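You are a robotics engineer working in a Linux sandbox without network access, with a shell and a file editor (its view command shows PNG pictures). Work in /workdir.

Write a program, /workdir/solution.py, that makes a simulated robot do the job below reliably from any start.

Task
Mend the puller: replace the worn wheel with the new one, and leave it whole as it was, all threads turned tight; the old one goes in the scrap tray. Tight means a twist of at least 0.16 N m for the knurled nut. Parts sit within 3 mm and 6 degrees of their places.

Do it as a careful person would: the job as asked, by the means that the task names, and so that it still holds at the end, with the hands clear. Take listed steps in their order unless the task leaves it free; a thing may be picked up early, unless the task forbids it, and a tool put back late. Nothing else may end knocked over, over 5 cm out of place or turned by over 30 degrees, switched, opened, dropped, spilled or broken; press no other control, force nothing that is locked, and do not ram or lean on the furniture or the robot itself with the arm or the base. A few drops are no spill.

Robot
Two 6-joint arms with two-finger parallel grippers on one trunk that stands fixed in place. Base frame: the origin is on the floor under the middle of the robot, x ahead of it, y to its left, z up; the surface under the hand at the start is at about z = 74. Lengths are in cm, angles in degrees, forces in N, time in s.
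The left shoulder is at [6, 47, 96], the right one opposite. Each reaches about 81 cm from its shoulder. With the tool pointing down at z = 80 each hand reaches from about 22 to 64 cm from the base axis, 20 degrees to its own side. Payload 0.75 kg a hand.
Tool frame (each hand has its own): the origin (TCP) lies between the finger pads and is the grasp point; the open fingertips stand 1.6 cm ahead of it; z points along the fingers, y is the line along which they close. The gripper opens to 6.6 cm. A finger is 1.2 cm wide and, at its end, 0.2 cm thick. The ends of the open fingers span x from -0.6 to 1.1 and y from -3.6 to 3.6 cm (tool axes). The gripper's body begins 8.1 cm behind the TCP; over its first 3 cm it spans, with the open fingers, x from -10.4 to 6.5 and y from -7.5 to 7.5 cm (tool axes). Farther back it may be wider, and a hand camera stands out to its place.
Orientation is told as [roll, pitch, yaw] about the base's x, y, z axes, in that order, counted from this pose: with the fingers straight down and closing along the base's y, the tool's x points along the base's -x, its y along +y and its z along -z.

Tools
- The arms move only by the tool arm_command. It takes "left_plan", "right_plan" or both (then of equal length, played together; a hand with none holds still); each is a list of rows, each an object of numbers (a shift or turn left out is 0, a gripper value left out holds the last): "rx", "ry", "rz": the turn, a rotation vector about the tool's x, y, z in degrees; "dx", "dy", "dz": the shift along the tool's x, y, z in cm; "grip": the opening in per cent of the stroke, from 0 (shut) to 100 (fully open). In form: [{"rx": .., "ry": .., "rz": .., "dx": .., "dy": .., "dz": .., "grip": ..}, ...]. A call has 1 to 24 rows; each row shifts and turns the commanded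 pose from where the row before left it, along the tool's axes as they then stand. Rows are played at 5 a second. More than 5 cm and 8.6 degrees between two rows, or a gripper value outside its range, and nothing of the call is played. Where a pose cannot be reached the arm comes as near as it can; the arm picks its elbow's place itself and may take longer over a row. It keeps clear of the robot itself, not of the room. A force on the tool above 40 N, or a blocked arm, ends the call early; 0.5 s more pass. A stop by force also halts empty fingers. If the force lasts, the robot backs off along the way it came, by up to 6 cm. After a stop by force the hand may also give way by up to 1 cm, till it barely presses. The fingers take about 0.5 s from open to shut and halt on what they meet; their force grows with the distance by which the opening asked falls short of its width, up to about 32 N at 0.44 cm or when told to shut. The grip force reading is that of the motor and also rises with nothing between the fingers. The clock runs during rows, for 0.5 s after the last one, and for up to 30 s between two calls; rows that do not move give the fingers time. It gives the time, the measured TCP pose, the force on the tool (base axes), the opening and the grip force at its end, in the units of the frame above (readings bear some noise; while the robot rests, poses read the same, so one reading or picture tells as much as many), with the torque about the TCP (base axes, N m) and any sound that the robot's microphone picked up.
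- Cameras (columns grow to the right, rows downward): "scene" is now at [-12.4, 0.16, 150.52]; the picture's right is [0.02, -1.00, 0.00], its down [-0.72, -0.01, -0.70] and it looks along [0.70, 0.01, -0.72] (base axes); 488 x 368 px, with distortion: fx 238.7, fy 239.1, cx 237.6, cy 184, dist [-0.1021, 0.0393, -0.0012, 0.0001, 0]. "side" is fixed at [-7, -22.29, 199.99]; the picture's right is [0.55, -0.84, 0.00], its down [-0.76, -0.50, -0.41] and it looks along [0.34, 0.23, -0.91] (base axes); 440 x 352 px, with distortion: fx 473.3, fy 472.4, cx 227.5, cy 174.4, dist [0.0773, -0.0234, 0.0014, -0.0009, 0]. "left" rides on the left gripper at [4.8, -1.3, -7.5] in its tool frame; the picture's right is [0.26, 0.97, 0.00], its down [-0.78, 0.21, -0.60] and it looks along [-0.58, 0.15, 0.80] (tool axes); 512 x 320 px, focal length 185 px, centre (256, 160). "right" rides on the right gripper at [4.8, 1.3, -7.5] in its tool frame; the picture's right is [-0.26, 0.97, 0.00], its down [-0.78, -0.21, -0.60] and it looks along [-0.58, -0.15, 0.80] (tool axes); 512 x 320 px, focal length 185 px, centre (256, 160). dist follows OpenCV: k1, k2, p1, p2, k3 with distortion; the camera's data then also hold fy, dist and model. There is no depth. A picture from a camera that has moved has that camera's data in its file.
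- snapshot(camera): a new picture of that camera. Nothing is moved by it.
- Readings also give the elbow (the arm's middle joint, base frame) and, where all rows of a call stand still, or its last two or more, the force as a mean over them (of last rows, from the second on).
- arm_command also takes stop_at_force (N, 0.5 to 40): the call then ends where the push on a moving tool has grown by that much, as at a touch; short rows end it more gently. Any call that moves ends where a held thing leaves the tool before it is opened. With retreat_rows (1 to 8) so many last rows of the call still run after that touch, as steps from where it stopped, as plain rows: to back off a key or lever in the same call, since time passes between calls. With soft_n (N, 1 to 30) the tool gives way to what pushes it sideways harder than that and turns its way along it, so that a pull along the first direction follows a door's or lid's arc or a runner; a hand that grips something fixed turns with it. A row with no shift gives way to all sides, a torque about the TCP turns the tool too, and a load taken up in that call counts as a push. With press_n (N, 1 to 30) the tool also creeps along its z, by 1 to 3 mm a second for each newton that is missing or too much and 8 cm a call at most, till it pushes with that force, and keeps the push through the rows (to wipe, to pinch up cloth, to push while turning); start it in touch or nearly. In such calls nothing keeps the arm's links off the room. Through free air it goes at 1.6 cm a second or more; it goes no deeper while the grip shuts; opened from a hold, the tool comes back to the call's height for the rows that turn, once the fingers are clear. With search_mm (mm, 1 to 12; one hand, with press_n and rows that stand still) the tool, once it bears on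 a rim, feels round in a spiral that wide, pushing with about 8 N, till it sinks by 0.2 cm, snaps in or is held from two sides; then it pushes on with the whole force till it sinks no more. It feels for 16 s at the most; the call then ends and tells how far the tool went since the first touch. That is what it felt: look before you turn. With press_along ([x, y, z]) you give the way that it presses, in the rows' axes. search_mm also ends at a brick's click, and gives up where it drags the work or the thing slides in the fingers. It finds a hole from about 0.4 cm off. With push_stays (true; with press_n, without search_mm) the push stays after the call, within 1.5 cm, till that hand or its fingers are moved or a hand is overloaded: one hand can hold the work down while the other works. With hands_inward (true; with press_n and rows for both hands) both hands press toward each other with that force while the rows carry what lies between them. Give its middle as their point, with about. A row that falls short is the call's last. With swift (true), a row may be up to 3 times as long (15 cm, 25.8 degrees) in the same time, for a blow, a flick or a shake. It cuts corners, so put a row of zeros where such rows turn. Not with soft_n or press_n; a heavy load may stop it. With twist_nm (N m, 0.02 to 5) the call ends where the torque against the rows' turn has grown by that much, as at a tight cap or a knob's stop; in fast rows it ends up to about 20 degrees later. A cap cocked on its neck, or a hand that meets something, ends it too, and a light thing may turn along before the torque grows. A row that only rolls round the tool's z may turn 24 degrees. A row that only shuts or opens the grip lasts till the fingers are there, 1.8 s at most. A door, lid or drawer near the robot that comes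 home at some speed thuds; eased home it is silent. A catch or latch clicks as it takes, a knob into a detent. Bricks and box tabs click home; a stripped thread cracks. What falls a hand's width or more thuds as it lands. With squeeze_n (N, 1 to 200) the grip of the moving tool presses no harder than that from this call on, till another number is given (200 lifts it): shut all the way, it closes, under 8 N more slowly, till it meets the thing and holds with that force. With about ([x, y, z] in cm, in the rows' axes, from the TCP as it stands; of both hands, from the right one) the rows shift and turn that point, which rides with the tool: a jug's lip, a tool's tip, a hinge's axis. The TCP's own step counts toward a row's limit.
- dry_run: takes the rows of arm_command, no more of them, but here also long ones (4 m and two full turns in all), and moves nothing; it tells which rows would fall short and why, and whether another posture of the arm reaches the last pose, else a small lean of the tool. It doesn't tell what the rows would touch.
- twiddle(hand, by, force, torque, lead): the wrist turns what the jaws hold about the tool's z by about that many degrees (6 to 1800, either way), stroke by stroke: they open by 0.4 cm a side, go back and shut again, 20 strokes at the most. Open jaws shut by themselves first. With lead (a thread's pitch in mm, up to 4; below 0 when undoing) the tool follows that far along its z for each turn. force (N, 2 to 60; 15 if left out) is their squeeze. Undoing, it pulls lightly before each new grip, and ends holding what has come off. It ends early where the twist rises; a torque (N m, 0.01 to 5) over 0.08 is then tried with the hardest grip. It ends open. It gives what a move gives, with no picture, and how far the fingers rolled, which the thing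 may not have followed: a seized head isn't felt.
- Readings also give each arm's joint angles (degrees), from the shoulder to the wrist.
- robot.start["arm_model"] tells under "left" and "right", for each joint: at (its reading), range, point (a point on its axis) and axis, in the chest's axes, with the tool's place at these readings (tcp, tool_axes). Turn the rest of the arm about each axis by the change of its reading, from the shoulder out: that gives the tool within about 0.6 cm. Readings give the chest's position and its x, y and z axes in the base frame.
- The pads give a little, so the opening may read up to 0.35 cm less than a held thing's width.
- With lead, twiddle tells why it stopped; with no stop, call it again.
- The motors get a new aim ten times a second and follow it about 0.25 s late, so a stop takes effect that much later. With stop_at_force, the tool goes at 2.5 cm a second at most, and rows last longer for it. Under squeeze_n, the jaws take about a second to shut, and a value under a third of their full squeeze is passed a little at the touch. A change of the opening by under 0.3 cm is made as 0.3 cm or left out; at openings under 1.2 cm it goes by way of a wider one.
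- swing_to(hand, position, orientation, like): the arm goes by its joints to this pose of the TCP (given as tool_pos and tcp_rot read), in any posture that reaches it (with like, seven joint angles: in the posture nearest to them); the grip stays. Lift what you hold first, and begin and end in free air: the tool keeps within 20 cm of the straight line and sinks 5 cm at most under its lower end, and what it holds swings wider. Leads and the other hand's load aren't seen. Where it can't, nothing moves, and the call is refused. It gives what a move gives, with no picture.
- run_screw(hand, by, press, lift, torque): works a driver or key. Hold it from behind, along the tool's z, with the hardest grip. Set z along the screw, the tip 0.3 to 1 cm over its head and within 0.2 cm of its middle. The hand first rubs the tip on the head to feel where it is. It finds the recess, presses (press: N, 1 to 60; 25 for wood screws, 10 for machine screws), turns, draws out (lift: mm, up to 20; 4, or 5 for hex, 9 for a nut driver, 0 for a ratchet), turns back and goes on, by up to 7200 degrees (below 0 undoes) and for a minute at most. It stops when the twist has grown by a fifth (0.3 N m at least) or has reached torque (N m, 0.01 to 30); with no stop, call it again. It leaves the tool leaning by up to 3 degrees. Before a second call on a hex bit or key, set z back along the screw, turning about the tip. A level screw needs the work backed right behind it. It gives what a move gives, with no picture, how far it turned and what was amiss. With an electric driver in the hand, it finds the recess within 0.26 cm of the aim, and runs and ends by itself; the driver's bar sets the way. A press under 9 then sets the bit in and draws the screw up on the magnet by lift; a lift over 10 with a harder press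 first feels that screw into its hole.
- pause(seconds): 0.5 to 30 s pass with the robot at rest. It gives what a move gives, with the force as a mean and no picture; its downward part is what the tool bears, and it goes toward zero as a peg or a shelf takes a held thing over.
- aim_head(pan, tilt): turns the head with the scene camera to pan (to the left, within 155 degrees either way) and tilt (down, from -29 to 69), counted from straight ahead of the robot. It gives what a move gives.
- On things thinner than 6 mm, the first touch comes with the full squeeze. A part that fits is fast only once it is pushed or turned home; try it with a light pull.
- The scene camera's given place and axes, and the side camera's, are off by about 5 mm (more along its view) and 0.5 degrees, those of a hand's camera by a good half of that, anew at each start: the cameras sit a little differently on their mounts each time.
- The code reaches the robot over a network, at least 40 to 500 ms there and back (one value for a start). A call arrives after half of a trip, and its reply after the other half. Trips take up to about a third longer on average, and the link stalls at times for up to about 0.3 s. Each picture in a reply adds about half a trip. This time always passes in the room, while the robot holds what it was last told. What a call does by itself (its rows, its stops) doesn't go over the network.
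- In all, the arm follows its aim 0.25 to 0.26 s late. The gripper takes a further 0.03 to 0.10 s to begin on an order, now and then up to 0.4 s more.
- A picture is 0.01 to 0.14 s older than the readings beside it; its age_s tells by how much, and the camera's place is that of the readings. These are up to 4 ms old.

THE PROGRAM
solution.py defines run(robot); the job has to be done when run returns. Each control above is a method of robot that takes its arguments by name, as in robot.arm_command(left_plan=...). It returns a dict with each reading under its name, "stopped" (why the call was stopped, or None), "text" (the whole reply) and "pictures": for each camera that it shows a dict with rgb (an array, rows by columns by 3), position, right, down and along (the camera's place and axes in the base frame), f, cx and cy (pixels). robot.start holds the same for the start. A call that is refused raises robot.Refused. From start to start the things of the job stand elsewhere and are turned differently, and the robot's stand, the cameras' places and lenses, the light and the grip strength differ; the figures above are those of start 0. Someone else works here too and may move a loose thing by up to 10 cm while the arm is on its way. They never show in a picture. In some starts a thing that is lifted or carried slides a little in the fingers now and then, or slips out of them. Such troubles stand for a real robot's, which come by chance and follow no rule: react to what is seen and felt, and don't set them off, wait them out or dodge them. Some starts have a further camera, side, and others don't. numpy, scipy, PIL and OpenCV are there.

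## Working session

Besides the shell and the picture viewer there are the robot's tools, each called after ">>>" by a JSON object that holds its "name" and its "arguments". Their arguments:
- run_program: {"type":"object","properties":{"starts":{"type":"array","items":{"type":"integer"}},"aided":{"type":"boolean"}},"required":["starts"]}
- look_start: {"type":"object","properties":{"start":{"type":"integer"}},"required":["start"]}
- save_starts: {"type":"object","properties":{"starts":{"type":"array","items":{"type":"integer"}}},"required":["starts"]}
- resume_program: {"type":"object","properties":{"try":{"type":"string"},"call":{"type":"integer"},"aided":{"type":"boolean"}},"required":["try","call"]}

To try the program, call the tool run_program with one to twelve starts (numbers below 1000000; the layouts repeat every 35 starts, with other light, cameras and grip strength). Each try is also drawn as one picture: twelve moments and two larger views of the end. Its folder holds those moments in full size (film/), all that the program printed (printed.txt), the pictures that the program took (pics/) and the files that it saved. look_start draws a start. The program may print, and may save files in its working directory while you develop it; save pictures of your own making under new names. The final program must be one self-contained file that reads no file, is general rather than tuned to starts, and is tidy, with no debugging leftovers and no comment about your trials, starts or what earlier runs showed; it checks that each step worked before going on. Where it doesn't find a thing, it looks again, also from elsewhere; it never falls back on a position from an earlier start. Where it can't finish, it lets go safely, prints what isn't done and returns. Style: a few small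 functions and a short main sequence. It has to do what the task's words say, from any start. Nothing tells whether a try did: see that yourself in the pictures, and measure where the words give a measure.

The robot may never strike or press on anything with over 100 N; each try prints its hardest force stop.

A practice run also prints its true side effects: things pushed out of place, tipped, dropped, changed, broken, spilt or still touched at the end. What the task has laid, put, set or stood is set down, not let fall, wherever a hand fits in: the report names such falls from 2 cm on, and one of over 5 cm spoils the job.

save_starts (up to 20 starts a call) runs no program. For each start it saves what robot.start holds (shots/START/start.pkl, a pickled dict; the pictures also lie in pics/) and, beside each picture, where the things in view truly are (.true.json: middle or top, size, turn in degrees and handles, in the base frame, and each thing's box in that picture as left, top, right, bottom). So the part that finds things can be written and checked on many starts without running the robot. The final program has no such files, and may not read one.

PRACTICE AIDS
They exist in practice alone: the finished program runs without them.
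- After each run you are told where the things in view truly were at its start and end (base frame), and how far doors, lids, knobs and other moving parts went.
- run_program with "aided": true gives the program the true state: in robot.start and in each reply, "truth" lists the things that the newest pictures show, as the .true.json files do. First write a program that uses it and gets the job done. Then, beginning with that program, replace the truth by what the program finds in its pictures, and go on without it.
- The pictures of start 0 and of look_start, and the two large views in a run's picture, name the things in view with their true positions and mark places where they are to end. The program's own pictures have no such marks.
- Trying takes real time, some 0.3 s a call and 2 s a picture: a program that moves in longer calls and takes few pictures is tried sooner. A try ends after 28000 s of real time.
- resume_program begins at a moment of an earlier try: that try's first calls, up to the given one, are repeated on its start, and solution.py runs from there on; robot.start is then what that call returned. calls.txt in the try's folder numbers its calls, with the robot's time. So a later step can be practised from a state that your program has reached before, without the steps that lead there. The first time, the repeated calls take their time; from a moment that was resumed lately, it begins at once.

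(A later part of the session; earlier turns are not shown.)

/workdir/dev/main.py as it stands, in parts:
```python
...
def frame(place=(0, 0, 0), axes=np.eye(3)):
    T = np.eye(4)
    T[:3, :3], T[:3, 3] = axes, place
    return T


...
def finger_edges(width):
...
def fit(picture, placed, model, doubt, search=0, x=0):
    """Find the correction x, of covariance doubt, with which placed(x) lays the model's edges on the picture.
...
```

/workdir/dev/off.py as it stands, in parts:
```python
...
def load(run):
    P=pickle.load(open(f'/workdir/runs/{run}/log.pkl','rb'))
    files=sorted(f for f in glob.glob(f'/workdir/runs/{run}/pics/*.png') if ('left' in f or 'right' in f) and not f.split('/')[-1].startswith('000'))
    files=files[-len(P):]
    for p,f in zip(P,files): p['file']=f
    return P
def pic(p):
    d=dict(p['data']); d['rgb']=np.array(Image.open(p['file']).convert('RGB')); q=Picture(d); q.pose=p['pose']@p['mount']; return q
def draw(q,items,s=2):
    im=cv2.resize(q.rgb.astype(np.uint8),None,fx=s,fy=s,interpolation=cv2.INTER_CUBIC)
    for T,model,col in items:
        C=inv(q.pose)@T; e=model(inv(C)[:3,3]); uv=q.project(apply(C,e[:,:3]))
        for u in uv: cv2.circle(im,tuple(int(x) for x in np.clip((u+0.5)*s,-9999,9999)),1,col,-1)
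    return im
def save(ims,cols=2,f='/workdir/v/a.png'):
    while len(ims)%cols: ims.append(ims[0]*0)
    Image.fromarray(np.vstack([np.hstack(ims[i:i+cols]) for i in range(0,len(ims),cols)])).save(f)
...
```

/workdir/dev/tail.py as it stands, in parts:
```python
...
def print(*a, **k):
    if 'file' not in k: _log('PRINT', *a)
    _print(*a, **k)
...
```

```bash
cd /workdir; sed -n 420,860p dev/main.py
```

```text
    return (propped, better - 0.1) if better - 0.1 > share else (flat, share)


# ---------------------------------------------------------------- an arm

class Arm:
    """An arm whose true pose is its read pose plus errors (joint offsets, a shift) learnt from its camera."""

    PLAY = np.array([0.12, 0.52, 0.36, 0.12, 0.18, 0.12])
    DOUBT = np.diag(np.square([1.5, 1, 1.5, 2, 2, 4, 1.5, 1.5, 0.7]))

    def __init__(self, robot, side):
        self.robot, self.side, self.sign = robot, side, 1 if side == 'left' else -1
        model = robot.start['arm_model'][side]
        chest = frame(robot.start['chest position'], np.array(robot.start['chest axes']).T)
        self.used = [i for i, axis in enumerate(model['axis']) if norm(axis) > 0.5]
        self.q0 = np.array(model['at'])[self.used]
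        self.points = apply(chest, np.array(model['point'])[self.used])
        self.axes = np.array(model['axis'])[self.used] @ chest[:3, :3].T
        self.axes /= norm(self.axes, axis=1)[:, None]
        self.home = chest @ frame(model['tcp'], axes_of(model['tool_axes']))
        self.shoulder = self.points[1]
        s = self.sign
        self.mount = frame((4.83, -1.275 * s, -7.44), axes_of(
            [(0.256 * s, 0.9667, 0), (-0.7759, 0.2054 * s, -0.5966), (-0.5767, 0.1528 * s, 0.8026)]))
        self.error, self.doubt = np.zeros(9), self.DOUBT
        self.slack, self.calibrated = np.zeros(6), False
        self.held, self.load, self.askew, self.lean, self.troubles = None, None, False, 0, []
        self.note(robot.start)
        self.q_seen = self.q

    def forward(self, q):
        T, points, axes = np.eye(4), [], []
        for point, axis, R in zip(self.points, self.axes, turn(self.axes * (q - self.q0)[:, None])):
            points.append(apply(T, point))
            axes.append(T[:3, :3] @ axis)
            T = T @ frame(point - R @ point, R)
        T = T @ self.home
        return T, np.c_[np.radians(np.cross(axes, T[:3, 3] - np.array(points))), axes].T

    def solve(self, goal, q):
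        for _ in range(20):
            T, J = self.forward(q)
            miss = way(T, goal)
            if abs(miss).max() < 2e-3:
                break
            q = q + np.clip(np.linalg.solve(J.T @ J + 1e-5 * np.eye(6), J.T @ miss), -10, 10)
        return q

    def note(self, reply):
        def read(what):
            return np.array(reply[f'{self.side}_{what}'])
        self.q = self.solve(frame(read('tool_pos'), tool_axes(read('tcp_rot'))), read('joint angles')[self.used])
        self.width, self.force, self.torque = float(read('width')), read('ft_force'), read('torque')

    def roll_angle(self, q):
        """How far the last joint has turned the hand about the tool's z."""
        return q[5] * np.sign(self.axes[5] @ self.home[:3, 2])

    def pose(self, change=0):
        error = self.error + change
        return frame(error[6:]) @ self.forward(self.q + error[:6])[0]

    def aimed(self, place, lean=0, swing=0):
        """The tool at a place, its fingers leaning away from the shoulder and its camera on the near side."""
        dx, dy = place[:2] - self.shoulder[:2]
        return frame(place, tool_axes([0, -lean, np.degrees(np.arctan2(dy, dx)) + swing]))

    def span(self, pose):
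        return norm(apply(pose, WRIST) - self.shoulder)

    def within_reach(self, pose):
        """The pose, leaned as far as is needed to bring the wrist within the arm's reach."""
        axis = np.cross(apply(pose, WRIST) - pose[:3, 3], self.shoulder - pose[:3, 3])
        poses = (frame(pose[:3, 3], turn(a * axis / norm(axis)) @ pose[:3, :3]) for a in np.arange(0, 40, 0.5))
        return next((T for T in poses if self.span(T) < REACH + 0.2), pose)

    def send(self, rows, **options):
        """Play rows; tells whether all were played."""
        for k in range(0, len(rows), 24):
            reply = self.robot.arm_command(**{self.side + '_plan': rows[k:k + 24]}, **options)
            self.note(reply)
            if self.held and self.width < 2 * SHAPES[self.held].body[2] - 0.8:
                name, self.held = self.held, None
                raise Setback(f'the {name} slipped out of the fingers')
            if reply['stopped'] or 'out of reach' in reply['text']:
                self.slack = np.zeros(6)
                return False
        return True

    def move(self, *goals, step=2.5, **options):
        """Go straight through these poses, aiming each joint beyond its goal by what its friction holds back."""
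        start, q, slack, rows = self.pose(), self.q, self.slack, []
        last = self.forward(q + slack)[0]
        for goal in map(self.within_reach, goals):
            leg = way(start, goal)
            n = int(max(np.ceil(norm(leg[:3]) / step), np.ceil(norm(leg[3:]) / 6), 1))
            for f in np.arange(1, n + 1) / n:
                via = frame(start[:3, 3] + f * leg[:3] - self.error[6:], turn(f * leg[3:]) @ start[:3, :3])
                change = self.solve(via, q + self.error[:6]) - self.error[:6] - q
                slack = np.clip(slack + 10 * self.PLAY * change, -self.PLAY, self.PLAY)
                q = q + change
                aim = self.forward(q + slack)[0]
                row, last = inv(last) @ aim, aim
                parts = int(max(np.ceil(norm(row[:3, 3]) / 4.8), np.ceil(norm(rotvec(row)) / 8.4), 1))
                numbers = np.r_[row[:3, 3], rotvec(row)] / parts
                rows += [dict(zip(('dx', 'dy', 'dz', 'rx', 'ry', 'rz'), numbers.tolist()))] * parts
            start = goal
        before = self.q
        if not self.send(rows + [{'dx': 0.0}], **options):
            return False
        self.slack = np.where(abs(self.q - before) > 0.25, slack, np.clip(q + slack - self.q, -self.PLAY, self.PLAY))
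        return True

    def go(self, *goals, **options):
        if not self.move(*goals, **options):
            raise Setback(f'the {self.side} arm was held up on its way')

    def settle(self, goal):
        """Go slowly to a pose, and aim again while the soft joints leave the hand too far off it."""
        for _ in range(3):
            self.go(goal, step=0.5)
            if abs(way(self.pose(), goal)[:3]).max() < 0.28:
                break

    def travel(self, goal):
        """Go to a pose by way of a height that clears the shaft."""
        ends = [raised(T, max(TRAVEL - T[2, 3], 0)) for T in (self.pose(), goal)]
        if abs(self.solve(goal, self.q)[5]) > 170:
            ends.insert(1, rolled(ends[0], -self.roll_angle(self.q)))
        self.go(*ends, goal, step=3.5)

    def rest(self):
        here = self.pose()
        self.go(raised(here, max(TRAVEL - here[2, 3], 0)), self.aimed(here[:3, 3] * (1, 1, 0) + (0, 0, TABLE + 27), 35),
                self.aimed(np.array([28, 33 * self.sign, TABLE + 36]), 25), step=4)

    def grip(self, opening, squeeze=FIRM):
        self.send([{'grip': min(100 * opening / STROKE, 100.0)}, {'dx': 0.0}], squeeze_n=squeeze)

    def roll_to(self, angle, step=23.0, **options):
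        """Turn the hand about its own axis, following the thread; tells whether it got there."""
        by = angle - self.roll_angle(self.q)
        n = int(abs(by) / step) + 1
        return self.send([{'rz': by / n, 'dz': PITCH * by / 360 / n}] * n + [{'dx': 0.0}], **options)

    def push(self, force, rows, roll=0):
        """Creep along the fingers, or back with a force below 0, up to that force."""
        self.send([{'rz': roll / rows}] * rows, press_n=abs(force), press_along=[0, 0, 1 if force > 0 else -1])
        self.slack = np.zeros(6)

    def snapshot(self):
        picture = Picture(self.robot.snapshot(camera=self.side)['pictures'][self.side])
        picture.pose = self.pose() @ self.mount
        return picture

    def look(self):
        """A picture with the fingers and the load masked; measures on the way how the load sits in the hand."""
        picture, hulls = self.snapshot(), finger_hulls(self.width)
        if self.held:
            kept, share = fit_part(picture, self.held, self.pose() @ self.load, (0.15, 0.15, 0.05, 1, 1), 0.5)
            slid, better = fit_part(picture, self.held, self.pose() @ self.load, (0.4, 0.4, 0.4, 6, 6), 1.2)
            self.askew = max(share, better) < 0.53
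            if not self.askew:
                self.load = inv(self.pose()) @ (slid if better > share + 0.035 else kept)
            hulls.append(apply(self.load, outline(self.held, 0.1)))
        for hull in hulls:
            picture.hide(apply(inv(self.mount), hull))
        return picture

    def find_camera(self):
        """Measure from the open fingers' edges where the camera sits on the hand."""
        def placed(x):
            return inv(self.mount) @ frame(x)
        x, _, share = fit(self.snapshot(), placed, lambda eye: finger_edges(self.width), 0.4 ** 2 * np.eye(3), 18)
        if share > 0.8:
            self.mount = inv(placed(x))
        return share > 0.8

    def sight(self, bench, search=8):
        """Correct the arm's errors from a picture of the puller; gives the picture, or None if it did not fit."""
        picture = self.look()
        doubt = self.doubt + np.diag(np.square(np.r_[0.06 + 0.02 * abs(self.q - self.q_seen), [0.04] * 3]))
        x, doubt, share = fit_puller(picture, lambda x: inv(self.pose(x) @ self.mount) @ bench.puller,
                                     dict(zip(bench.stack, SEATS[:4] + [bench.nut_height])), doubt, search)
        if share < 0.64:
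            self.doubt = self.doubt + 0.1 * self.DOUBT
            return None
        self.error, self.doubt, self.q_seen = self.error + x, doubt, self.q
        picture.pose = self.pose() @ self.mount
        return picture


# ---------------------------------------------------------------- the bench

class Bench:
    """Where everything is: the puller and its stack, the tray, the loose parts, the free wood and the obstacles."""

    def __init__(self, robot):
        self.robot, self.loose, self.working, self.nut_height = robot, {}, None, SEATS[4]
        self.arms = [Arm(robot, 'left'), Arm(robot, 'right')]
        self.stack = ['worn wheel', 'sleeve', 'wheel', 'pulley', 'nut']
        for picture in self.views():
            if self.survey(picture):
                return
        raise Stuck('the puller, the tray or the new wheel is not to be seen')

    def snapshot(self):
        return Picture(self.robot.snapshot(camera='scene')['pictures']['scene'])

    def views(self):
        yield self.snapshot()
        for pan, tilt in ((0, 55), (25, 52), (-25, 52)):
            self.robot.aim_head(pan=pan, tilt=tilt)
            yield self.snapshot()

    def survey(self, picture):
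        area = grid((45, 0, TABLE), 54, 1)[25:85]
        rough, _ = match(picture, PULLER_SWATCHES, area, range(-90, 91, 15))
        yaws = rotvec(rough)[2] + np.arange(-12, 13, 2)
        rough, score = match(picture, PULLER_SWATCHES, grid(rough[:3, 3], 2, 0.25), yaws)
        x, _, _ = fit(picture, lambda x: inv(picture.pose) @ nudged(rough, x), plate_edges,
                      np.diag(np.square([0.5, 0.5, 0.01, 0.01, 0.01, 5])))
        self.puller = nudged(rough, x)
        self.axis = self.puller[:3, 3]
        self.tray = self.spot_tray(picture, self.axis, 36)
        spare = self.spot_part(picture, 'new wheel', self.axis, 36)
        if score < 0.5 or self.tray is None or spare is None:
            return False
        self.loose['new wheel'] = spare
        near_side = (picture.pose[:3, 3] - self.axis) * (1, 1, 0)
        treads = [self.axis + 2.7 * near_side / norm(near_side) + ring(0.4, SEATS[k] + 1) for k in (0, 2)]
        if np.argmax(picture.share('brown', np.array(treads))) == 1:
            self.stack[0], self.stack[2] = self.stack[2], self.stack[0]
        self.chart(picture)
        return True

    @staticmethod
    def spot_tray(picture, near, reach):
        rough, _ = match(picture, TRAY_SWATCHES, grid(near, reach, 1), range(0, 90, 15))
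        pose, score = match(picture, TRAY_SWATCHES, grid(rough[:3, 3], 2, 0.25), range(0, 90, 5))
        return pose if score > 0.5 else None

    def spot_part(self, picture, name, near, reach, rejected=(), on_side=False):
        """Where a loose part stands, or lies on its side, by its colours; or None."""
        places = grid((*near[:2], TABLE), reach, 0.4).reshape(-1, 3)
        taken = [place for other, place in self.loose.items() if other != name] + [self.axis, *rejected]
        places = places[norm(places[:, None] - taken, axis=2).min(1) > SHAPES[name].body[2] + 0.4]
        pose, score = match(picture, part_swatches(name, on_side), places) if len(places) else (None, 0)
        return pose[:3, 3] if score > 0.35 else None

    def chart(self, picture):
        """Map the free wood; whatever else covers the bench and is not known counts as a tall obstacle."""
        cells = grid(self.axis, 45, 0.5)
        wood = ndimage.binary_opening(ndimage.binary_closing(picture.has('wood', cells)[0]), iterations=2)
        patches, _ = ndimage.label(wood)
        sizes = np.bincount(patches[wood])
        bench, large = patches == sizes.argmax(), wood & (sizes[patches] > 200)
        for corners in (apply(self.puller, np.vstack([square(7.2, 0), ring(3, TIP + 1)])),
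                        apply(self.tray, np.vstack([square(7.2, 0), square(7.2, 3)])),
                        self.loose['new wheel'] + np.vstack([ring(4, 0), ring(4, 2.2)])):
            picture.hide(apply(inv(picture.pose), corners))
        seen = picture.has('wood', cells)[1] & (cells[..., 0] > 24)
        depth, side, _ = apply(inv(self.puller), cells).transpose(2, 0, 1)
        on_top = (depth > depth[bench].min() + 2) & (side > side[large].min() + 3) & (side < side[large].max() - 3)
        other = ndimage.binary_opening(seen & on_top & ~wood, iterations=2)
        inside = 0.5 * ndimage.distance_transform_edt(other)
        self.tall = np.vstack([cells[(inside > a) & (inside <= a + 0.5)][::3] + z * UP for a, z in ((0, 5), (1, 18))])
        room = 0.5 * ndimage.distance_transform_edt(bench)[::3, ::3]
        self.spots, self.room = cells[::3, ::3][room > 3.4], room[room > 3.4]

    def in_tray(self, place):
        return abs(apply(inv(self.tray), place)[:2]).max() < 4.5

    def ground(self, place):
        """The point of the bench, the tray's floor or the puller's plate that lies under a place."""
        on_plate = abs(apply(inv(self.puller), place)[:2]).max() < 5.5
        return np.r_[place[:2], TABLE + 0.8 * on_plate + TRAY_FLOOR * self.in_tray(place)]

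    def seat(self, level):
        return self.axis + SEATS[level] * UP

    def columns(self, but, shaft):
        """The obstacles as upright columns (x, y, top, radius), without one part, and maybe without the shaft."""
        groups = [(self.tall, 0.3), (STAND, 3), (apply(self.puller, square(5.5, 0.8, 8)), 0.5),
                  (apply(self.tray, square(5.8, 3, 10)), 0.3)]
        groups += [([place + 2.4 * UP], SHAPES[name].body[2]) for name, place in self.loose.items() if name != but]
        groups += [([self.axis + (TIP + 0.3) * UP], 2.8)] * shaft
        return np.vstack([np.c_[points, np.full(len(points), radius)] for points, radius in groups])


# ---------------------------------------------------------------- choosing an arm and a grasp

Plan = namedtuple('Plan', 'cost arm lean swing foot end')


def grasp_pose(arm, foot, lean, swing):
    """The hand round a part that stands on foot, with the fingertips half a centimetre over that."""
    axes, a = arm.aimed(foot, lean, swing)[:3, :3], np.radians(lean)
    return frame(foot + (0.5 + 0.82 * np.cos(a) + 0.6 * abs(np.sin(a))) * UP - axes @ PAD, axes)


def strain(arm, pose, columns):
    """A cost for a pose that stretches the arm, strains its wrist, is near an obstacle or has failed before."""
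    if arm.span(pose) > REACH:
        return 1000
    wrist, span = apply(pose, WRIST) - arm.shoulder, arm.span(raised(pose, max(TRAVEL - pose[2, 3], 0)))
    pitch = np.arcsin(wrist[2] / norm(wrist)) - np.arccos(norm(wrist) / 60.6)
    forearm = np.r_[np.cos(pitch) * wrist[:2] / norm(wrist[:2]), np.sin(pitch)]
    hinge = np.cross(forearm, pose[:3, 2])
    bend, roll = np.degrees(np.arccos([forearm @ pose[:3, 2], hinge @ pose[:3, 1] / (norm(hinge) + 1e-9)]))
    posture = 0.4 * max(span - 56, 0) ** 2 + 0.03 * max(35 - bend, 0) ** 2 + 0.03 * max(roll - 125, 0) ** 2
    balls = np.vstack([np.c_[apply(pose, HAND[:, :3]), HAND[:, 3]], np.r_[arm.shoulder + wrist - 9 * forearm, 5.5]])
    aside = np.maximum(norm(balls[:, None, :2] - columns[:, :2], axis=2) - columns[:, 3], 0)
    gaps = np.hypot(aside, np.maximum(balls[:, None, 2] - columns[:, 2], 0)).min(1) - balls[:, 3]
    crowding = (2 * np.maximum(np.minimum(0.7 * balls[:, 3], 2.5) - gaps, 0) ** 2 + 30 * np.maximum(-gaps, 0)).sum()
    failures = sum(norm(way(T, pose)[:3]) < 15 and norm(way(T, pose)[3:]) < 20 for T in arm.troubles)
    return posture + crowding + 3 * failures ** 3


def best_grasp(arm, bench, name, feet, lean):
    """The cheapest (cost, swing, foot, pose) for a part at one of these feet, which come with costs of their own."""
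    on_shaft = norm(feet[0][0][:2] - bench.axis[:2]) < 1
    columns, options = bench.columns(name, not on_shaft), []
    for foot, extra in feet:
        for swing in range(-90, 91, 15) if len(feet) == 1 else (-40, 0, 40):
            pose = grasp_pose(arm, foot, lean, swing)
            palm_on_tip = on_shaft and apply(inv(pose), bench.axis + TIP * UP)[2] < -7.1
            cost = extra + strain(arm, pose, columns) + (swing / 45) ** 2 + 1000 * palm_on_tip
            options.append((cost, swing, foot, pose))
    return min(options, key=lambda option: option[0])


def nut_hand(bench):
    """The nut is turned by the nearer arm, with the least lean that its reach allows."""
    arm, foot = min(bench.arms, key=lambda arm: norm(arm.shoulder - bench.axis)), bench.axis + THREAD_START * UP
    return arm, next((lean for lean in range(15) if arm.span(grasp_pose(arm, foot, lean, 0)) < REACH), 15)


def plan(bench, name, source, targets, hands, limit=500):
    """The (arm, lean) that serves best at both ends of a part's way; None if none takes it up under the limit."""
    plans = []
    for arm, lean in hands:
        cost, swing = best_grasp(arm, bench, name, [(source, 0)], lean)[:2] if source is not None else (0, 0)
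        if cost < limit:
            more, _, foot, end = best_grasp(arm, bench, name, targets, lean)
            cost += more + 3 * (arm is not bench.working) + (lean / 20) ** 2
            plans.append(Plan(cost, arm, lean, swing, foot, end))
    return min((option for option in plans if option.cost < 500), key=lambda option: option.cost, default=None)


def parking(bench, name):
    """Free spots on the bench, each with a cost: near the puller, with wood all round, apart from other parts."""
    others = [place for other, place in bench.loose.items() if other != name] + [bench.axis]
    apart = norm(bench.spots[:, None] - others, axis=2).min(1)
    away = norm(bench.spots - bench.axis, axis=1)
    cost = 0.2 * away + 1.5 * np.maximum(5.5 - bench.room, 0) ** 2 + np.maximum(9 - apart, 0) ** 2
    if name == 'nut':
        cost += np.maximum(norm((bench.spots - nut_hand(bench)[0].shoulder)[:, :2], axis=1) - 52, 0) ** 2
    good = np.flatnonzero((apart > 6) & (away < 27))
    if len(good) < 2:
        raise Stuck(f'there is no room to lay the {name} down')
    return [(bench.spots[k], cost[k]) for k in good[np.argsort(cost[good])][:100:2]]


# ---------------------------------------------------------------- handling

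def viewpoints(arm, place):
    """Poses from which the hand's camera sees a place from several sides."""
    lean = np.clip(3 * (norm((place - arm.shoulder)[:2]) - 57), 12, 35)
    for more, swing in ((0, 0), (3, 35), (3, -35), (8, 15), (8, -15), (15, 0)):
        yield arm.aimed(place + 8 * UP, lean + more, swing) @ frame((3, 0, -15.5))


def call_up(arm, bench):
    """Make this the working arm; the first time, it finds its camera and its errors from views of the puller."""
    if bench.working is not arm:
        (bench.working or bench.arms[arm.sign > 0]).rest()
        bench.working = arm
    if arm.calibrated:
        return
    camera_found, views = False, 0
    for pose in viewpoints(arm, bench.axis):
        arm.travel(pose)
        camera_found = camera_found or arm.find_camera()
        views += bool(camera_found and arm.sight(bench, 14 if views else 33))
        if views == 3:
            break
    if not views:
        raise Stuck(f'the {arm.side} hand does not see the puller')
    arm.calibrated = True


def stand_off(pose):
    """The hand drawn back along its fingers till it clears the shaft."""
    return backed(pose, np.clip((TRAVEL - 2 - pose[2, 3]) / -pose[2, 2], 3, 16))


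def carrying(arm, foot, planned):
    """The hand's pose, near the planned one, that holds the load upright on this foot."""
    axes = planned[:3, :3] @ arm.load[:3, :3]
    return frame(foot, turn(np.degrees(np.cross(axes[:, 2], UP))) @ axes) @ inv(arm.load)


def height_on_shaft(picture, bench, name, seat, above=0.0, least=0.5):
    """How high the foot of a part on the shaft is, or None if the picture does not show it on or over its seat."""
    pose, share = fit_part(picture, name, frame(bench.axis + (seat + above) * UP), (0.06, 0.06, 0.5, 1, 1), 0.7)
    return pose[2, 3] - TABLE if share > least and pose[2, 3] - TABLE > seat - 0.45 else None


def check_seated(arm, bench):
    """Draw the open hand back and see that the stack's top part sits in its place."""
    name, seat = bench.stack[-1], SEATS[len(bench.stack) - 1]
    arm.go(stand_off(arm.pose()), stand_off(arm.pose()) @ frame((2.5, 0, 0)), step=1.5)
    picture = arm.sight(bench)
    height = picture and height_on_shaft(picture, bench, name, seat)
    if not height or height > seat + 0.45:
        raise Setback(f'the {name} is not seen in its place')


def locate(arm, bench, name, reach):
    """Find a loose part with the hand's camera near where it was last seen."""
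    picture, rejected = arm.look(), []
    for within in (2, reach, reach, reach):
        rough = bench.spot_part(picture, name, bench.loose[name], within, rejected)
        if rough is not None:
            pose, share = fit_resting(picture, name, frame(bench.ground(rough)))
            if share > (0.55 if within == 2 else 0.65):
                bench.loose[name] = bench.ground(pose[:3, 3])
                return True
            rejected += [rough] * (within > 2)
    return False


def close_on(arm, name, pose, squeeze=FIRM):
    arm.grip(0, squeeze)
    if abs(arm.width + 0.1 - 2 * SHAPES[name].body[2]) > 0.35:
        raise Setback(f'the fingers did not close on the {name}')
    arm.held, arm.load, arm.askew = name, inv(arm.pose()) @ pose, False
    arm.load[1, 3] -= middle(name, arm.load)[1]
```

```bash
cd /workdir; sed -n 860,1280p dev/main.py
```

```text
def let_go(arm):
    arm.held = None
    arm.grip(STROKE)


def reach_stack(arm, bench, grasp):
    arm.travel(stand_off(grasp))
    if not arm.sight(bench):
        raise Setback('the stack does not look as it should')
    arm.go(backed(grasp, 2.5))
    arm.sight(bench, 0)
    arm.go(backed(grasp, 1), step=1)
    arm.settle(grasp)


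def slide(arm, bench, planned, z, lag):
    """Move the load along the shaft to a height; if it lags so far, a twist to and fro frees it. Gives its lag."""
    goal = carrying(arm, bench.axis + z * UP, planned)
    arm.go(goal, step=0.6)
    if abs(way(arm.pose(), goal)[2]) > lag:
        arm.go(*(frame(bench.axis, turn(a * UP)) @ frame(-bench.axis) @ arm.pose() for a in (8, -8, 0)))
    return abs(way(arm.pose(), goal)[2])


def take_off(arm, bench, name, lean, swing):
    """Slide the top part off the shaft, held so lightly that it can right itself instead of jamming."""
    foot = bench.seat(len(bench.stack) - 1)
    grasp = grasp_pose(arm, foot, lean, swing)
    reach_stack(arm, bench, grasp)
    close_on(arm, name, frame(foot), GENTLE)
    if not any(slide(arm, bench, grasp, foot[2] - TABLE + 1.5, 1.0) < 1.0 for _ in range(4)):
        raise Setback(f'the {name} sticks on the shaft')
    bench.stack.pop()
    arm.go(carrying(arm, bench.axis + (TIP + 2) * UP, grasp), step=1.5)
    arm.grip(0)


def seize(arm, bench, name, pose, grasp):
    arm.go(backed(grasp, 1.5), step=1)
    arm.settle(grasp)
    close_on(arm, name, pose)
    del bench.loose[name]
    arm.go(raised(arm.pose(), 3), step=1)


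def release(arm, bench):
    """Let the load go where it touches down, and draw the hand back."""
    if arm.force[2] > 10:
        arm.move(raised(arm.pose(), 0.2))
    bench.loose[arm.held] = bench.ground(middle(arm.held, arm.pose() @ arm.load))
    let_go(arm)
    arm.go(backed(arm.pose(), 7), step=1.5)


def pick_up(arm, bench, name, lean, swing):
    def grasp():
        return grasp_pose(arm, bench.loose[name], lean, swing)
    planned = bench.loose[name]
    for go, back, reach in ((arm.travel, 11, 12), (arm.go, 4, 2)):
        go(backed(grasp(), back))
        if not locate(arm, bench, name, reach) or norm(bench.loose[name] - planned) > 2.5:
            raise Setback(f'the {name} is not where it was')
    seize(arm, bench, name, frame(bench.loose[name]), grasp())


def lay_down(arm, bench, foot, planned):
    name = arm.held
    arm.travel(carrying(arm, foot + 4.5 * UP, planned))
    picture = arm.look()
    if name == 'worn wheel':
        tray = bench.spot_tray(picture, foot, 12)
        if tray is None or norm((tray[:3, 3] - foot)[:2]) > 2.8:
            raise Setback('the tray is not where it was')
    arm.go(carrying(arm, foot + 1.2 * UP, planned), step=1.2)
    arm.move(carrying(arm, foot - 0.15 * UP, planned), step=0.5)
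    if (arm.pose() @ arm.load)[2, 3] > foot[2] + 1:
        bench.room[norm(bench.spots - foot, axis=1) < 6] = 0
        raise Setback(f'something lies where the {name} was to go')
    release(arm, bench)
    if not locate(arm, bench, name, 3):
        raise Setback(f'the {name} is not seen where it was laid')


def line_up(arm, bench, planned):
    """Bring the load just over the shaft's tip; gives the hand's pose for any height of the load."""
    def at(z):
        return carrying(arm, bench.axis + z * UP, planned)
    arm.travel(backed(at(5.5), 12 / -planned[2, 2]) @ frame((2.5, 0, 0)))
    if not arm.sight(bench):
        raise Setback('the stack does not look as it should')
    arm.go(at(TIP + 2.5))
    arm.sight(bench)
    if arm.askew:
        raise Setback(f'the {arm.held} sits askew in the fingers')
    arm.go(at(TIP + 1.3), step=0.6)
    arm.settle(at(TIP + 0.45))
    return at


def put_on(arm, bench, planned):
    name, seat = arm.held, SEATS[len(bench.stack)]
    line_up(arm, bench, planned)
    arm.grip(0, GENTLE - 2)
    for z in [z for z in (12.7, 11.4, 10.4, 9.2) if z > seat + 1.3] + [seat + 1, seat - 0.2]:
        if not any(slide(arm, bench, planned, z, 0.35 + 0.3 * (z < seat)) < 0.7 for _ in range(3)):
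            raise Setback(f'the {name} does not slide down the shaft')
    let_go(arm)
    bench.stack.append(name)
    check_seated(arm, bench)


# ---------------------------------------------------------------- the nut

def nut_follows(arm, by):
    """Pull at the held nut while turning it a little; tells whether it comes along.

    A short way may be the fingers sliding on it: only a loose nut then goes back under a push.
    """
    before = arm.pose()
    arm.push(-7, 16, by)
    after = arm.pose()
    moved = norm(way(before, after)[:3])
    if 0.35 < moved < 1.2:
        arm.push(4, 8)
        return way(after, arm.pose())[2] < -0.25
    return moved >= 1.2


def regrip_nut(arm, bench, lean, height, roll):
    """Open, roll the hand back to this side of its range, and grip the nut again."""
    let_go(arm)
    arm.roll_to(roll)
    arm.settle(rolled(grasp_pose(arm, bench.axis + max(height - 0.15, SEATS[4]) * UP, lean, 0), roll))
    close_on(arm, 'nut', frame(bench.axis + height * UP))


def unscrew(arm, bench, lean):
    """Turn the nut off in strokes; ends holding it over the shaft."""
    reach_stack(arm, bench, grasp_pose(arm, bench.axis + bench.nut_height * UP, lean, 0))
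    for _ in range(14):
        regrip_nut(arm, bench, lean, bench.nut_height, SWEEP / 2)
        arm.roll_to(15 - SWEEP / 2)
        bench.nut_height = min(bench.nut_height + PITCH * SWEEP / 360, THREAD_START)
        if nut_follows(arm, -15):
            arm.go(raised(arm.pose(), max(TRAVEL - arm.pose()[2, 3], 0.5)), step=1)
            bench.stack.pop()
            arm.roll_to(0)
            return
    let_go(arm)
    raise Stuck('the nut does not come off')


def start_nut(arm, bench, planned):
    """Press the nut onto the thread and turn it a little; it is let go only once it withstands a pull."""
    at = line_up(arm, bench, planned)
    arm.go(at(THREAD_START + 0.1), step=0.3)
    arm.push(6, 12)
    arm.roll_to(SWEEP / 2 - 15, press_n=5)
    if nut_follows(arm, 15):
        raise Setback('the nut did not catch the thread')
    bench.stack.append('nut')


def twist_tight(arm):
    """Turn on by small steps; tells whether the twist got to its mark."""
    for _ in range(12):
        if arm.roll_angle(arm.q) > 169:
            break
        arm.send([{'rz': 3.0}, {'dx': 0.0}])
        if -arm.torque @ arm.pose()[:3, 2] > TIGHT:
            return True
    return False


def tighten(arm, bench, lean):
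    for stroke in range(12):
        regrip_nut(arm, bench, lean, SEATS[4] + 0.25, -SWEEP / 2)
        if stroke == 0:
            arm.push(6, 6)
        if not arm.roll_to(SWEEP / 2, step=13.7, twist_nm=0.2) and twist_tight(arm):
            let_go(arm)
            arm.roll_to(0)
            bench.nut_height = SEATS[4]
            return check_seated(arm, bench)
    let_go(arm)
    raise Stuck('the nut does not get tight')


# ---------------------------------------------------------------- the steps of the job

def hands_for(bench, name):
    """The (arm, lean) with which a part can be handled at the shaft; with no name, all of them."""
    return [nut_hand(bench)] if name == 'nut' else [(arm, lean) for arm in bench.arms for lean in range(0, 41, 10)]


def fetch(bench, name, targets, hands, limit=500):
    """Get a part into a hand, from wherever it is; gives the plan for its way on, or None if there is none."""
    if bench.working and bench.working.held:
        return plan(bench, name, None, targets, [(bench.working, bench.working.lean)])
    stacked = name in bench.stack
    how = plan(bench, name, bench.seat(len(bench.stack) - 1) if stacked else bench.loose[name], targets, hands, limit)
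    if how:
        call_up(how.arm, bench)
        how.arm.lean = how.lean
        if stacked and name == 'nut':
            unscrew(how.arm, bench, how.lean)
        else:
            (take_off if stacked else pick_up)(how.arm, bench, name, how.lean, how.swing)
    return how


def set_aside(bench, name, spots, hands):
    how = fetch(bench, name, spots, hands)
    if how is None:
        raise Stuck(f'the {name} or a place for it is out of reach')
    lay_down(how.arm, bench, how.foot, how.end)


def remove(bench, name):
    """Take a part off the stack: the worn wheel goes in the tray, any other on a free spot of the bench."""
    if name == 'worn wheel' and not (name in bench.loose and bench.in_tray(bench.loose[name])):
        set_aside(bench, name, [(bench.ground(bench.tray[:3, 3]), 0)], hands_for(bench, name))
    elif name not in bench.loose:
        set_aside(bench, name, parking(bench, name), hands_for(bench, name))


def shift(bench, name, seat):
    """Move a part that lies or is held awkwardly to a spot from where a hand can bring it to its seat."""
    how = plan(bench, name, None, seat, hands_for(bench, name))
    if how is None:
        raise Stuck(f'the place of the {name} is out of reach')
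    spots = [(spot, cost + best_grasp(how.arm, bench, name, [(spot, 0)], how.lean)[0])
             for spot, cost in parking(bench, name)]
    set_aside(bench, name, spots, hands_for(bench, None))


def install(bench, name):
    """Put a part on the stack; the nut is turned tight."""
    arm, lean = nut_hand(bench)
    if name not in bench.stack:
        seat = [(bench.seat(len(bench.stack)), 0)]
        askew = bench.working.held and bench.working.askew
        how = None if askew else fetch(bench, name, seat, hands_for(bench, name), 18)
        if how is None:
            shift(bench, name, seat)
            how = fetch(bench, name, seat, hands_for(bench, name))
        if how is None:
            raise Setback(f'the {name} cannot be brought to the shaft from where it lies')
        (start_nut if name == 'nut' else put_on)(how.arm, bench, how.end)
    elif name == 'nut':
        call_up(arm, bench)
        reach_stack(arm, bench, grasp_pose(arm, bench.axis + bench.nut_height * UP, lean, 0))
    if name == 'nut':
        tighten(arm, bench, lean)


def on_shaft(arm, bench, name):
    """Look at the puller; tells whether this part is on top of its stack."""
    seat = SEATS[len(bench.stack)]
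    for pose in viewpoints(arm, bench.axis):
        arm.travel(pose)
        picture = arm.sight(bench, 14)
        if picture:
            height = None if arm.held else height_on_shaft(picture, bench, name, seat, 0.5 * (name == 'nut'), 0.6)
            if height and name == 'nut':
                bench.nut_height = height
            return height is not None
    raise Stuck('the puller does not look as it should')


def discern(picture, bench, name, near, reach, rejected):
    """The pose of a part that rests in any posture near a place, or None."""
    best, best_share = None, 0.6
    for on_side in (False, True):
        tried = list(rejected)
        while len(tried) < len(rejected) + 3:
            rough = bench.spot_part(picture, name, near, reach, tried, on_side)
            if rough is None:
                break
            tried.append(rough)
            for posture in postures(name, bench.ground(rough), on_side):
                pose, share = fit_resting(picture, name, posture)
                if share - 0.04 * on_side > best_share:
                    best, best_share = pose, share - 0.04 * on_side
    return best


def glance(arm, bench, name, view, near, reach, rejected=()):
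    """The pose of a part as seen from a viewpoint, or None; the hand goes there only if the viewpoint is clear."""
    if strain(arm, view, bench.columns(name, True)) < 40:
        call_up(arm, bench)
        arm.travel(view)
        return discern(arm.look(), bench, name, near, reach, rejected)


def search(bench, name):
    """Look for a loose part round its last place, then all round the puller; gives its pose as seen from close by."""
    for place in [bench.loose[name], *(bench.axis + ring(14, 0, 5))]:
        arm = min(bench.arms, key=lambda arm: norm(arm.shoulder - place) - 15 * (arm is bench.working))
        rejected = []
        for view in list(viewpoints(arm, place))[:3]:
            pose = glance(arm, bench, name, view, place, 18, rejected)
            if pose is not None:
                foot = bench.ground(middle(name, pose))
                how = plan(bench, name, None, [(foot, 0)], hands_for(bench, None))
                pose = how and glance(how.arm, bench, name, backed(how.end, 11), foot, 3)
                if pose is not None:
                    bench.loose[name] = bench.ground(middle(name, pose))
                    return pose
                rejected.append(foot)
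    raise Stuck(f'the {name} is not to be found')


def ways_to_turn(bench, name, pose):
    """The ways to turn a tumbled part towards upright, or else to move it clear, as (cost, arm, grasp, end pose)."""
    foot, columns = middle(name, pose) - 1.2 * UP, bench.columns(name, True)
    foot[2] = max(foot[2], bench.ground(foot)[2])
    for arm in bench.arms:
        for lean, end_lean, extra in ((-35, 45, 0), (45, -35, 0), (10, 10, 80)):
            cost, _, _, end = best_grasp(arm, bench, name, parking(bench, name), end_lean)
            for swing in range(-110, 111, 2):
                grasp = grasp_pose(arm, foot, lean, swing)
                turned = end @ inv(grasp) @ pose
                if abs(grasp[:3, 1] @ pose[:3, 2]) < 0.02 and (name != 'nut' or turned[2, 2] > pose[2, 2] - 0.5):
                    lowered = raised(end, TABLE - apply(turned, outline(name))[:, 2].min())
                    yield cost + extra + strain(arm, grasp, columns) + (swing / 45) ** 2, arm, grasp, lowered


def turn_up(bench, name, pose):
    """Take a tumbled part with the hand leaning one way, and set it down with the hand leaning the other."""
    cost, arm, grasp, end = min(ways_to_turn(bench, name, pose), key=lambda option: option[0])
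    if cost > 200:
        raise Stuck(f'the {name} has fallen over where no hand can right it')
    call_up(arm, bench)
    hold = inv(pose) @ grasp
    for go, back in ((arm.travel, 11), (arm.go, 4)):
        go(backed(pose @ hold, back))
        pose, share = fit_resting(arm.look(), name, pose)
        if share < 0.5:
            raise Setback(f'the {name} is not where it was')
    seize(arm, bench, name, pose, pose @ hold)
    arm.travel(raised(end, 3))
    arm.move(end, step=0.5)
    release(arm, bench)


def recover(bench, name):
    """After a setback: bring the hand clear and find out where the part and the tray are."""
    arm = bench.working
    arm.troubles.append(arm.pose())
    last = bench.ground(arm.pose()[:3, 3])
    if name in bench.stack:
        bench.stack.remove(name)
        arm.held = None
    if arm.held:
        arm.move(raised(arm.pose(), max(TRAVEL - arm.pose()[2, 3], 0)), step=1.5)
        arm.grip(0)
    else:
        let_go(arm)
        arm.move(stand_off(arm.pose()))
    if name not in bench.loose and on_shaft(arm, bench, name):
        bench.stack.append(name)
    elif not arm.held:
        bench.loose.setdefault(name, last)
        for _ in range(5):
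            pose = search(bench, name)
            if pose[2, 2] > 0.8:
                break
            turn_up(bench, name, pose)
    if name == 'worn wheel':
        tray = bench.spot_tray(bench.snapshot(), bench.tray[:3, 3], 14)
        bench.tray = bench.tray if tray is None else tray


def persist(step, name, bench):
    """Do a step; after a setback, take stock and try it again."""
    for attempt in range(7):
        try:
            if attempt:
                recover(bench, name)
            return step(bench, name)
        except Setback as setback:
            print(f'Setback: {setback}.')
    raise Stuck(f'the {name} could not be moved')


def withdraw(bench):
    """Set down whatever is still held and bring the hands clear."""
    arm = bench.working
    try:
        if arm.held:
            arm.move(raised(arm.pose(), max(TRAVEL - arm.pose()[2, 3], 0)), step=1.5)
            set_aside(bench, arm.held, parking(bench, arm.held), [])
        let_go(arm)
        arm.move(stand_off(arm.pose()))
        arm.rest()
    except (Setback, Stuck, bench.robot.Refused) as trouble:
        print(f'The hand could not be brought clear: {trouble}.')


def run(robot):
    try:
        bench = Bench(robot)
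    except Stuck as trouble:
        return print(f'Nothing is done: {trouble}.')
    above = bench.stack[bench.stack.index('worn wheel') + 1:]
    steps = [(remove, name) for name in above[::-1] + ['worn wheel']]
    steps += [(install, name) for name in ['new wheel'] + above]
    try:
        while steps:
            persist(*steps[0], bench)
            del steps[0]
        print('The puller is mended and the worn wheel lies in the scrap tray.')
    except (Stuck, robot.Refused) as trouble:
        print(f'Stopped: {trouble}. Not done:', ', '.join(f'{step.__name__} the {name}' for step, name in steps))
    if bench.working:
        withdraw(bench)
```

```bash
cd /workdir; cat dev/tail.py; cat dev/off.py; ls runs/042_start62 runs/042_start62/pics; cat runs/042_start62/log.txt
```

```text
# ======== development logging
import pickle, traceback, functools
np.set_printoptions(precision=2, suppress=True, linewidth=200)
_F = open('log.txt', 'w'); _S = dict(n=0, clock=0, truth=None, axis=np.zeros(3), last={}); _P = []
def _log(*a): print('%3d %4.0f' % (_S['n'], _S['clock']), *a, file=_F, flush=True)
def _short(v):
    if isinstance(v, Arm): return v.side
    if isinstance(v, (Bench, Picture)): return ''
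    if isinstance(v, np.ndarray): return str(v[:3, 3] if v.shape == (4, 4) else v)
    if isinstance(v, (tuple, list)): return '(' + ','.join(_short(x) for x in v[:6]) + ')' if len(v) < 8 else '[%d]' % len(v)
    if isinstance(v, float): return '%.2f' % v
    return str(v)
def _wrap(name, when):
    f = globals()[name]
    def g(*a, **k):
        if when == 'in': _log('==', name, *map(_short, a))
        r = f(*a, **k)
        if when == 'out': _log('  ', name, *[x for x in a if isinstance(x, str)], '->', _short(r))
        return r
    globals()[name] = g
for _n in 'take_off unscrew pick_up lay_down put_on start_nut tighten recover search turn_up'.split(): _wrap(_n, 'in')
for _n in 'plan fit_part height_on_shaft discern'.split(): _wrap(_n, 'out')
_print = print
def print(*a, **k):
    if 'file' not in k: _log('PRINT', *a)
    _print(*a, **k)
_push = Arm.push
def _pu(self, f, n, *a):
    z = self.pose()[2, 3]; _push(self, f, n, *a); r = self.pose()[2, 3] - z; _log('   push', f, 'rose %.2f' % r, 'at', self.pose()[:3, 3] - _S['axis'], 'F', self.force); return r
Arm.push = _pu
_fit = fit
def fit(*a, **k):
    r = _fit(*a, **k)
    if len(r[0]) == 3: _log('   fit%d share %.2f' % (len(r[0]), r[2]), r[0])
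    return r
_fp = fit_puller
def fit_puller(*a, **k):
    r = _fp(*a, **k); _log('   fit9 share %.2f' % r[2], r[0]); return r
_match = match
def match(*a, **k):
    r = _match(*a, **k); _log('   match %.2f' % r[1], r[0][:3, 3]); return r
_move = Arm.move
def _m(self, *g, **k):
    r = _move(self, *g, **k); w = way(g[-1], self.pose())
    _log('  ', self.side[0], 'move', g[-1][:3, 3] - _S['axis'], 'miss', w[:3], '%.1f' % norm(w[3:]), 'F', self.force, 'w %.2f' % self.width); return r
Arm.move = _m
_snap = Arm.snapshot
def _s(self):
    p = _snap(self); _P.append(dict(n=_S['n'], data=_S['pic'], pose=self.pose(), mount=self.mount, width=self.width, held=self.held, load=self.load, truth=_S['truth'], stack=list(_S['bench'].stack), puller=_S['bench'].puller))
    if self.held: _log('   held est', (self.pose() @ self.load)[:3, 3] - _S['axis'], 'load', self.load[:3, 3])
    return p
Arm.snapshot = _s
_survey = Bench.survey
def _sv(self, p):
    r = _survey(self, p); _S['axis'] = self.axis; _S['bench'] = self; _log('survey', r, self.axis, self.loose, self.tray[:3, 3] if r else None); return r
Bench.survey = _sv
class _Robot:
    def __init__(s, r): s.r, s.start, s.Refused = r, r.start, r.Refused
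    def __getattr__(s, name):
        def call(**k):
            if 'bench' in _S and hasattr(_S['bench'], 'spots'):
                b = _S['bench']
                _CK[_S['n']] = pickle.dumps(({x: v for x, v in b.__dict__.items() if x not in ('robot', 'arms', 'working')}, [{x: v for x, v in a.__dict__.items() if x != 'robot'} for a in b.arms], b.working and b.working.side, _S.get('c0')))
            r = getattr(s.r, name)(**k); _S['n'] += 1; _S['clock'] = r.get('clock', _S['clock'])
            if name == 'snapshot':
                _S['pic'] = r['pictures'][k['camera']]; _S['truth'] = T = r.get('truth') or []
                out = []
                for t in T:
                    if t['name'] == 'knurled nut' and 'c0' not in _S: _S['c0'] = np.array(t['centre'][:2] + [74.])
                for t in T:
                    if 'centre' in t and any(w in t['name'] for w in ('wheel', 'nut', 'pulley', 'sleeve', 'tray')):
                        key = (t['name'], tuple(t['centre']), t['tilt'], t['yaw'] if 'nut' in t['name'] else 0)
                        if key not in _S['last']:
                            _S['last'][key] = 1; out.append('%s %s tilt %s yaw %s' % (t['name'], np.r_[t['centre'][:2], t['centre'][2] - t['size'][2] / 2] - _S.get('c0', 0), t['tilt'], t['yaw']))
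                if out: _log('   TRUE', '; '.join(out))
            else:
                odd = [l[:170] for l in r['text'].split('\n') if any(w in l for w in ('stopped', 'out of reach', 'sound', 'heard', 'would'))]
                if odd: _log('   !!', odd)
                rows = k.get('left_plan') or k.get('right_plan') or [{}]; side = 'left' if 'left_plan' in k else 'right'
                if 'grip' in rows[0]: _log('   grip', round(rows[0]['grip']), r[side + '_width'], r[side + '_finger_force'])
                elif 'rz' in rows[0] and 'dx' not in rows[0] and 'press_along' not in k: _log('   roll', round(sum(x.get('rz', 0) for x in rows)), r[side + '_torque'], r[side + '_ft_force'], 'j6', r[side + '_joint angles'][-1], 'z', r[side + '_tool_pos'][2])
            return r
        return call
_CK = {}
def _restore(robot, name, n):
    d, arms, working, c0 = pickle.loads(pickle.load(open('/workdir/runs/%s/ck.pkl' % name, 'rb'))[n])
    b = Bench.__new__(Bench); b.__dict__.update(d); b.robot = robot; b.arms = []
    for x in arms:
        a = Arm.__new__(Arm); a.__dict__.update(x); a.robot = robot; b.arms.append(a)
    b.working = next((a for a in b.arms if a.side == working), None)
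    _S.update(n=n, bench=b, axis=b.axis)
    if c0 is not None: _S['c0'] = c0
    return b
_run = run
def run(robot):
    try: _run(_Robot(robot))
    except Exception: _log(traceback.format_exc()); print(traceback.format_exc().split('\n')[-2])
    for p in _P: p['data'] = {k: v for k, v in p['data'].items() if k != 'rgb'}
    pickle.dump(_P, open('log.pkl', 'wb')); pickle.dump(_CK, open('ck.pkl', 'wb'))
import sys, pickle, glob, json, numpy as np, cv2
sys.path.insert(0,'/workdir'); sys.path.insert(0,'/workdir/dev')
from PIL import Image
import main as M
from main import *
np.set_printoptions(precision=2, suppress=True, linewidth=200)
def load(run):
    P=pickle.load(open(f'/workdir/runs/{run}/log.pkl','rb'))
    files=sorted(f for f in glob.glob(f'/workdir/runs/{run}/pics/*.png') if ('left' in f or 'right' in f) and not f.split('/')[-1].startswith('000'))
    files=files[-len(P):]
    for p,f in zip(P,files): p['file']=f
    return P
def pic(p):
    d=dict(p['data']); d['rgb']=np.array(Image.open(p['file']).convert('RGB')); q=Picture(d); q.pose=p['pose']@p['mount']; return q
def draw(q,items,s=2):
    im=cv2.resize(q.rgb.astype(np.uint8),None,fx=s,fy=s,interpolation=cv2.INTER_CUBIC)
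    for T,model,col in items:
        C=inv(q.pose)@T; e=model(inv(C)[:3,3]); uv=q.project(apply(C,e[:,:3]))
        for u in uv: cv2.circle(im,tuple(int(x) for x in np.clip((u+0.5)*s,-9999,9999)),1,col,-1)
    return im
def save(ims,cols=2,f='/workdir/v/a.png'):
    while len(ims)%cols: ims.append(ims[0]*0)
    Image.fromarray(np.vstack([np.hstack(ims[i:i+cols]) for i in range(0,len(ims),cols)])).save(f)
def state(run,n):
    d, arms, working, c0 = pickle.loads(pickle.load(open('/workdir/runs/%s/ck.pkl' % run, 'rb'))[n])
    b = Bench.__new__(Bench); b.__dict__.update(d); b.robot = None; b.arms = []
    for x in arms:
        a = Arm.__new__(Arm); a.__dict__.update(x); a.robot = None; b.arms.append(a)
    b.working = next((a for a in b.arms if a.side == working), None)
    return b
runs/042_start62:
calls.txt
ck.pkl
film
film.png
log.pkl
log.txt
pics
printed.txt
solution.py

runs/042_start62/pics:
000_left.json
000_left.png
000_right.json
000_right.png
000_scene.json
000_scene.png
000_side.json
000_side.png
001_scene.json
001_scene.png
005_right.json
005_right.png
008_right.json
008_right.png
010_right.json
010_right.png
013_right.json
013_right.png
016_right.json
016_right.png
018_right.json
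018_right.png
  1    0    TRUE wheel [-4.7 14.6  0. ] tilt 0 yaw 149.0; wheel [0. 0. 8.] tilt 0 yaw -90.0; toothed pulley [ 0.    0.   10.15] tilt 0 yaw -90.0; knurled nut [ 0.   0.  12.3] tilt 0 yaw -90.0; worn wheel [0.  0.  3.4] tilt 0 yaw -90.0; scrap tray [  1.  -15.2   0. ] tilt 0 yaw -90.0
  1    0    match 0.83 [47. -9. 74.]
  1    0    match 0.91 [47.25 -8.88 74.  ]
  1    0    match 0.78 [ 48.29 -24.07  74.  ]
  1    0    match 0.81 [ 48.2 -24.   74. ]
  1    0    match 0.84 [42.89  5.33 74.  ]
  1    0 survey True [47.29 -9.07 74.  ] {'new wheel': array([42.89,  5.33, 74.  ])} [ 48.2 -24.   74. ]
  1    0    plan nut -> (8.56,right,0,0,[35.29 -9.07 74.  ],[35.29 -9.07 76.32])
  2    7    l move [-19.29  42.07  36.  ] miss [-0.14  0.27  0.06] 0.9 F [ 2.4 -2.7  2.8] w 6.59
  3   10    r move [-4.53 -4.17 22.54] miss [-0.24 -0.07 -0.19] 0.2 F [-4.  -4.8 -0.2] w 6.59
  4   10    fit3 share 0.71 [0.44 0.   0.09]
  5   14    r move [-1.49 -6.75 22.2 ] miss [ 0.1   0.1  -0.08] 0.2 F [-6.3 -3.9 -1.5] w 6.59
  6   14    fit3 share 0.63 [ 0.45 -0.01  0.08]
  7   18    r move [-6.85 -0.91 22.2 ] miss [ 0.23 -0.06  0.12] 0.2 F [-4.3 -5.1 -1.4] w 6.59
  8   18    fit3 share 0.73 [ 0.42  0.01 -0.1 ]
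  9   22    r move [-4.35 -6.85 21.54] miss [-0.02  0.11 -0.17] 0.5 F [ 6.5  5.1 -0.8] w 6.59
 10   22    TRUE spacer sleeve [0.  0.  5.6] tilt 0 yaw -90.0
 10   22    fit3 share 0.74 [ 0.4   0.   -0.08]
 11   26    r move [-7.2  -3.76 21.54] miss [-0.03 -0.14  0.14] 0.4 F [-2.6 -3.4 -0.6] w 6.59
 12   26    fit3 share 0.73 [ 0.44 -0.    0.1 ]
 13   28    r move [-7.15 -6.57 20.45] miss [-0.07  0.07 -0.08] 0.4 F [ 4.5  4.3 -0.4] w 6.59
 14   28    fit3 share 0.71 [ 0.45 -0.01  0.09]
 14   28 PRINT Stopped: the right hand does not see the puller. Not done: remove the nut, remove the pulley, remove the wheel, remove the sleeve, remove the worn wheel, install the new wheel, install the sleeve, install the wheel, install the pulley, install the nut
 15   30    grip 100 6.59 0.0
 16   32    r move [-8.24 -7.43 23.05] miss [-0.16 -0.14 -0.25] 0.7 F [ 2.   1.2 -2.5] w 6.59
 17   35    r move [-19.29 -23.93  36.  ] miss [ 0.13 -0.2   0.09] 1.5 F [ 0.4  1.  -2.5] w 6.59
```

```bash
cd /workdir/dev; cat > t62.py <<'E'
from off import *
P=load('042_start62')
ims=[]
for p in P[:4]:
    q=pic(p)
    placed=lambda x: inv(p['mount'])@frame(x)
    x,_,share=fit(q,placed,lambda eye: finger_edges(p['width']),0.4**2*np.eye(3),18)
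    print(x,share)
    ims.append(draw(q,[(p['pose']@frame(x),lambda e:finger_edges(p['width']),(255,0,0)),(p['pose'],lambda e:finger_edges(p['width']),(0,255,0))]))
save(ims)
E
python3 t62.py; grep -h "fit3" ../runs/04*_start*/log.txt | head -80
```

```text
[0.44 0.   0.09] 0.7096774193548387
[ 0.45 -0.01  0.08] 0.6290322580645161
[ 0.42  0.01 -0.1 ] 0.7258064516129032
[ 0.4   0.   -0.08] 0.7419354838709677
256  446    fit3 share 0.95 [-0.04 -0.28  0.09]
  4    9    fit3 share 0.68 [ 0.23 -0.01 -0.76]
  6   12    fit3 share 0.94 [-0.02  0.25 -0.21]
109  202    fit3 share 0.98 [-0.09 -0.21 -0.06]
  4   10    fit3 share 0.68 [0.07 0.36 0.1 ]
  6   12    fit3 share 0.98 [0.12 0.33 0.11]
126  239    fit3 share 1.00 [-0.06 -0.14  0.15]
  4    9    fit3 share 0.92 [ 0.24  0.28 -0.12]
 94  179    fit3 share 0.90 [ 0.3   0.23 -0.49]
  4    9    fit3 share 0.92 [ 0.12 -0.12 -0.17]
  4   10    fit3 share 0.71 [0.04 0.09 0.18]
  6   14    fit3 share 0.92 [0.07 0.09 0.24]
126  262    fit3 share 0.87 [ 0.03  0.27 -0.51]
  4   10    fit3 share 0.71 [0.44 0.   0.09]
  6   14    fit3 share 0.63 [ 0.45 -0.01  0.08]
  8   18    fit3 share 0.73 [ 0.42  0.01 -0.1 ]
 10   22    fit3 share 0.74 [ 0.4   0.   -0.08]
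 12   26    fit3 share 0.73 [ 0.44 -0.    0.1 ]
 14   28    fit3 share 0.71 [ 0.45 -0.01  0.09]
  4   10    fit3 share 0.97 [-0.08  0.1  -0.19]
  4    9    fit3 share 0.73 [ 0.23  0.1  -0.22]
  6   11    fit3 share 0.81 [ 0.25  0.09 -0.07]
125  214    fit3 share 0.92 [-0.19 -0.13  0.28]
```

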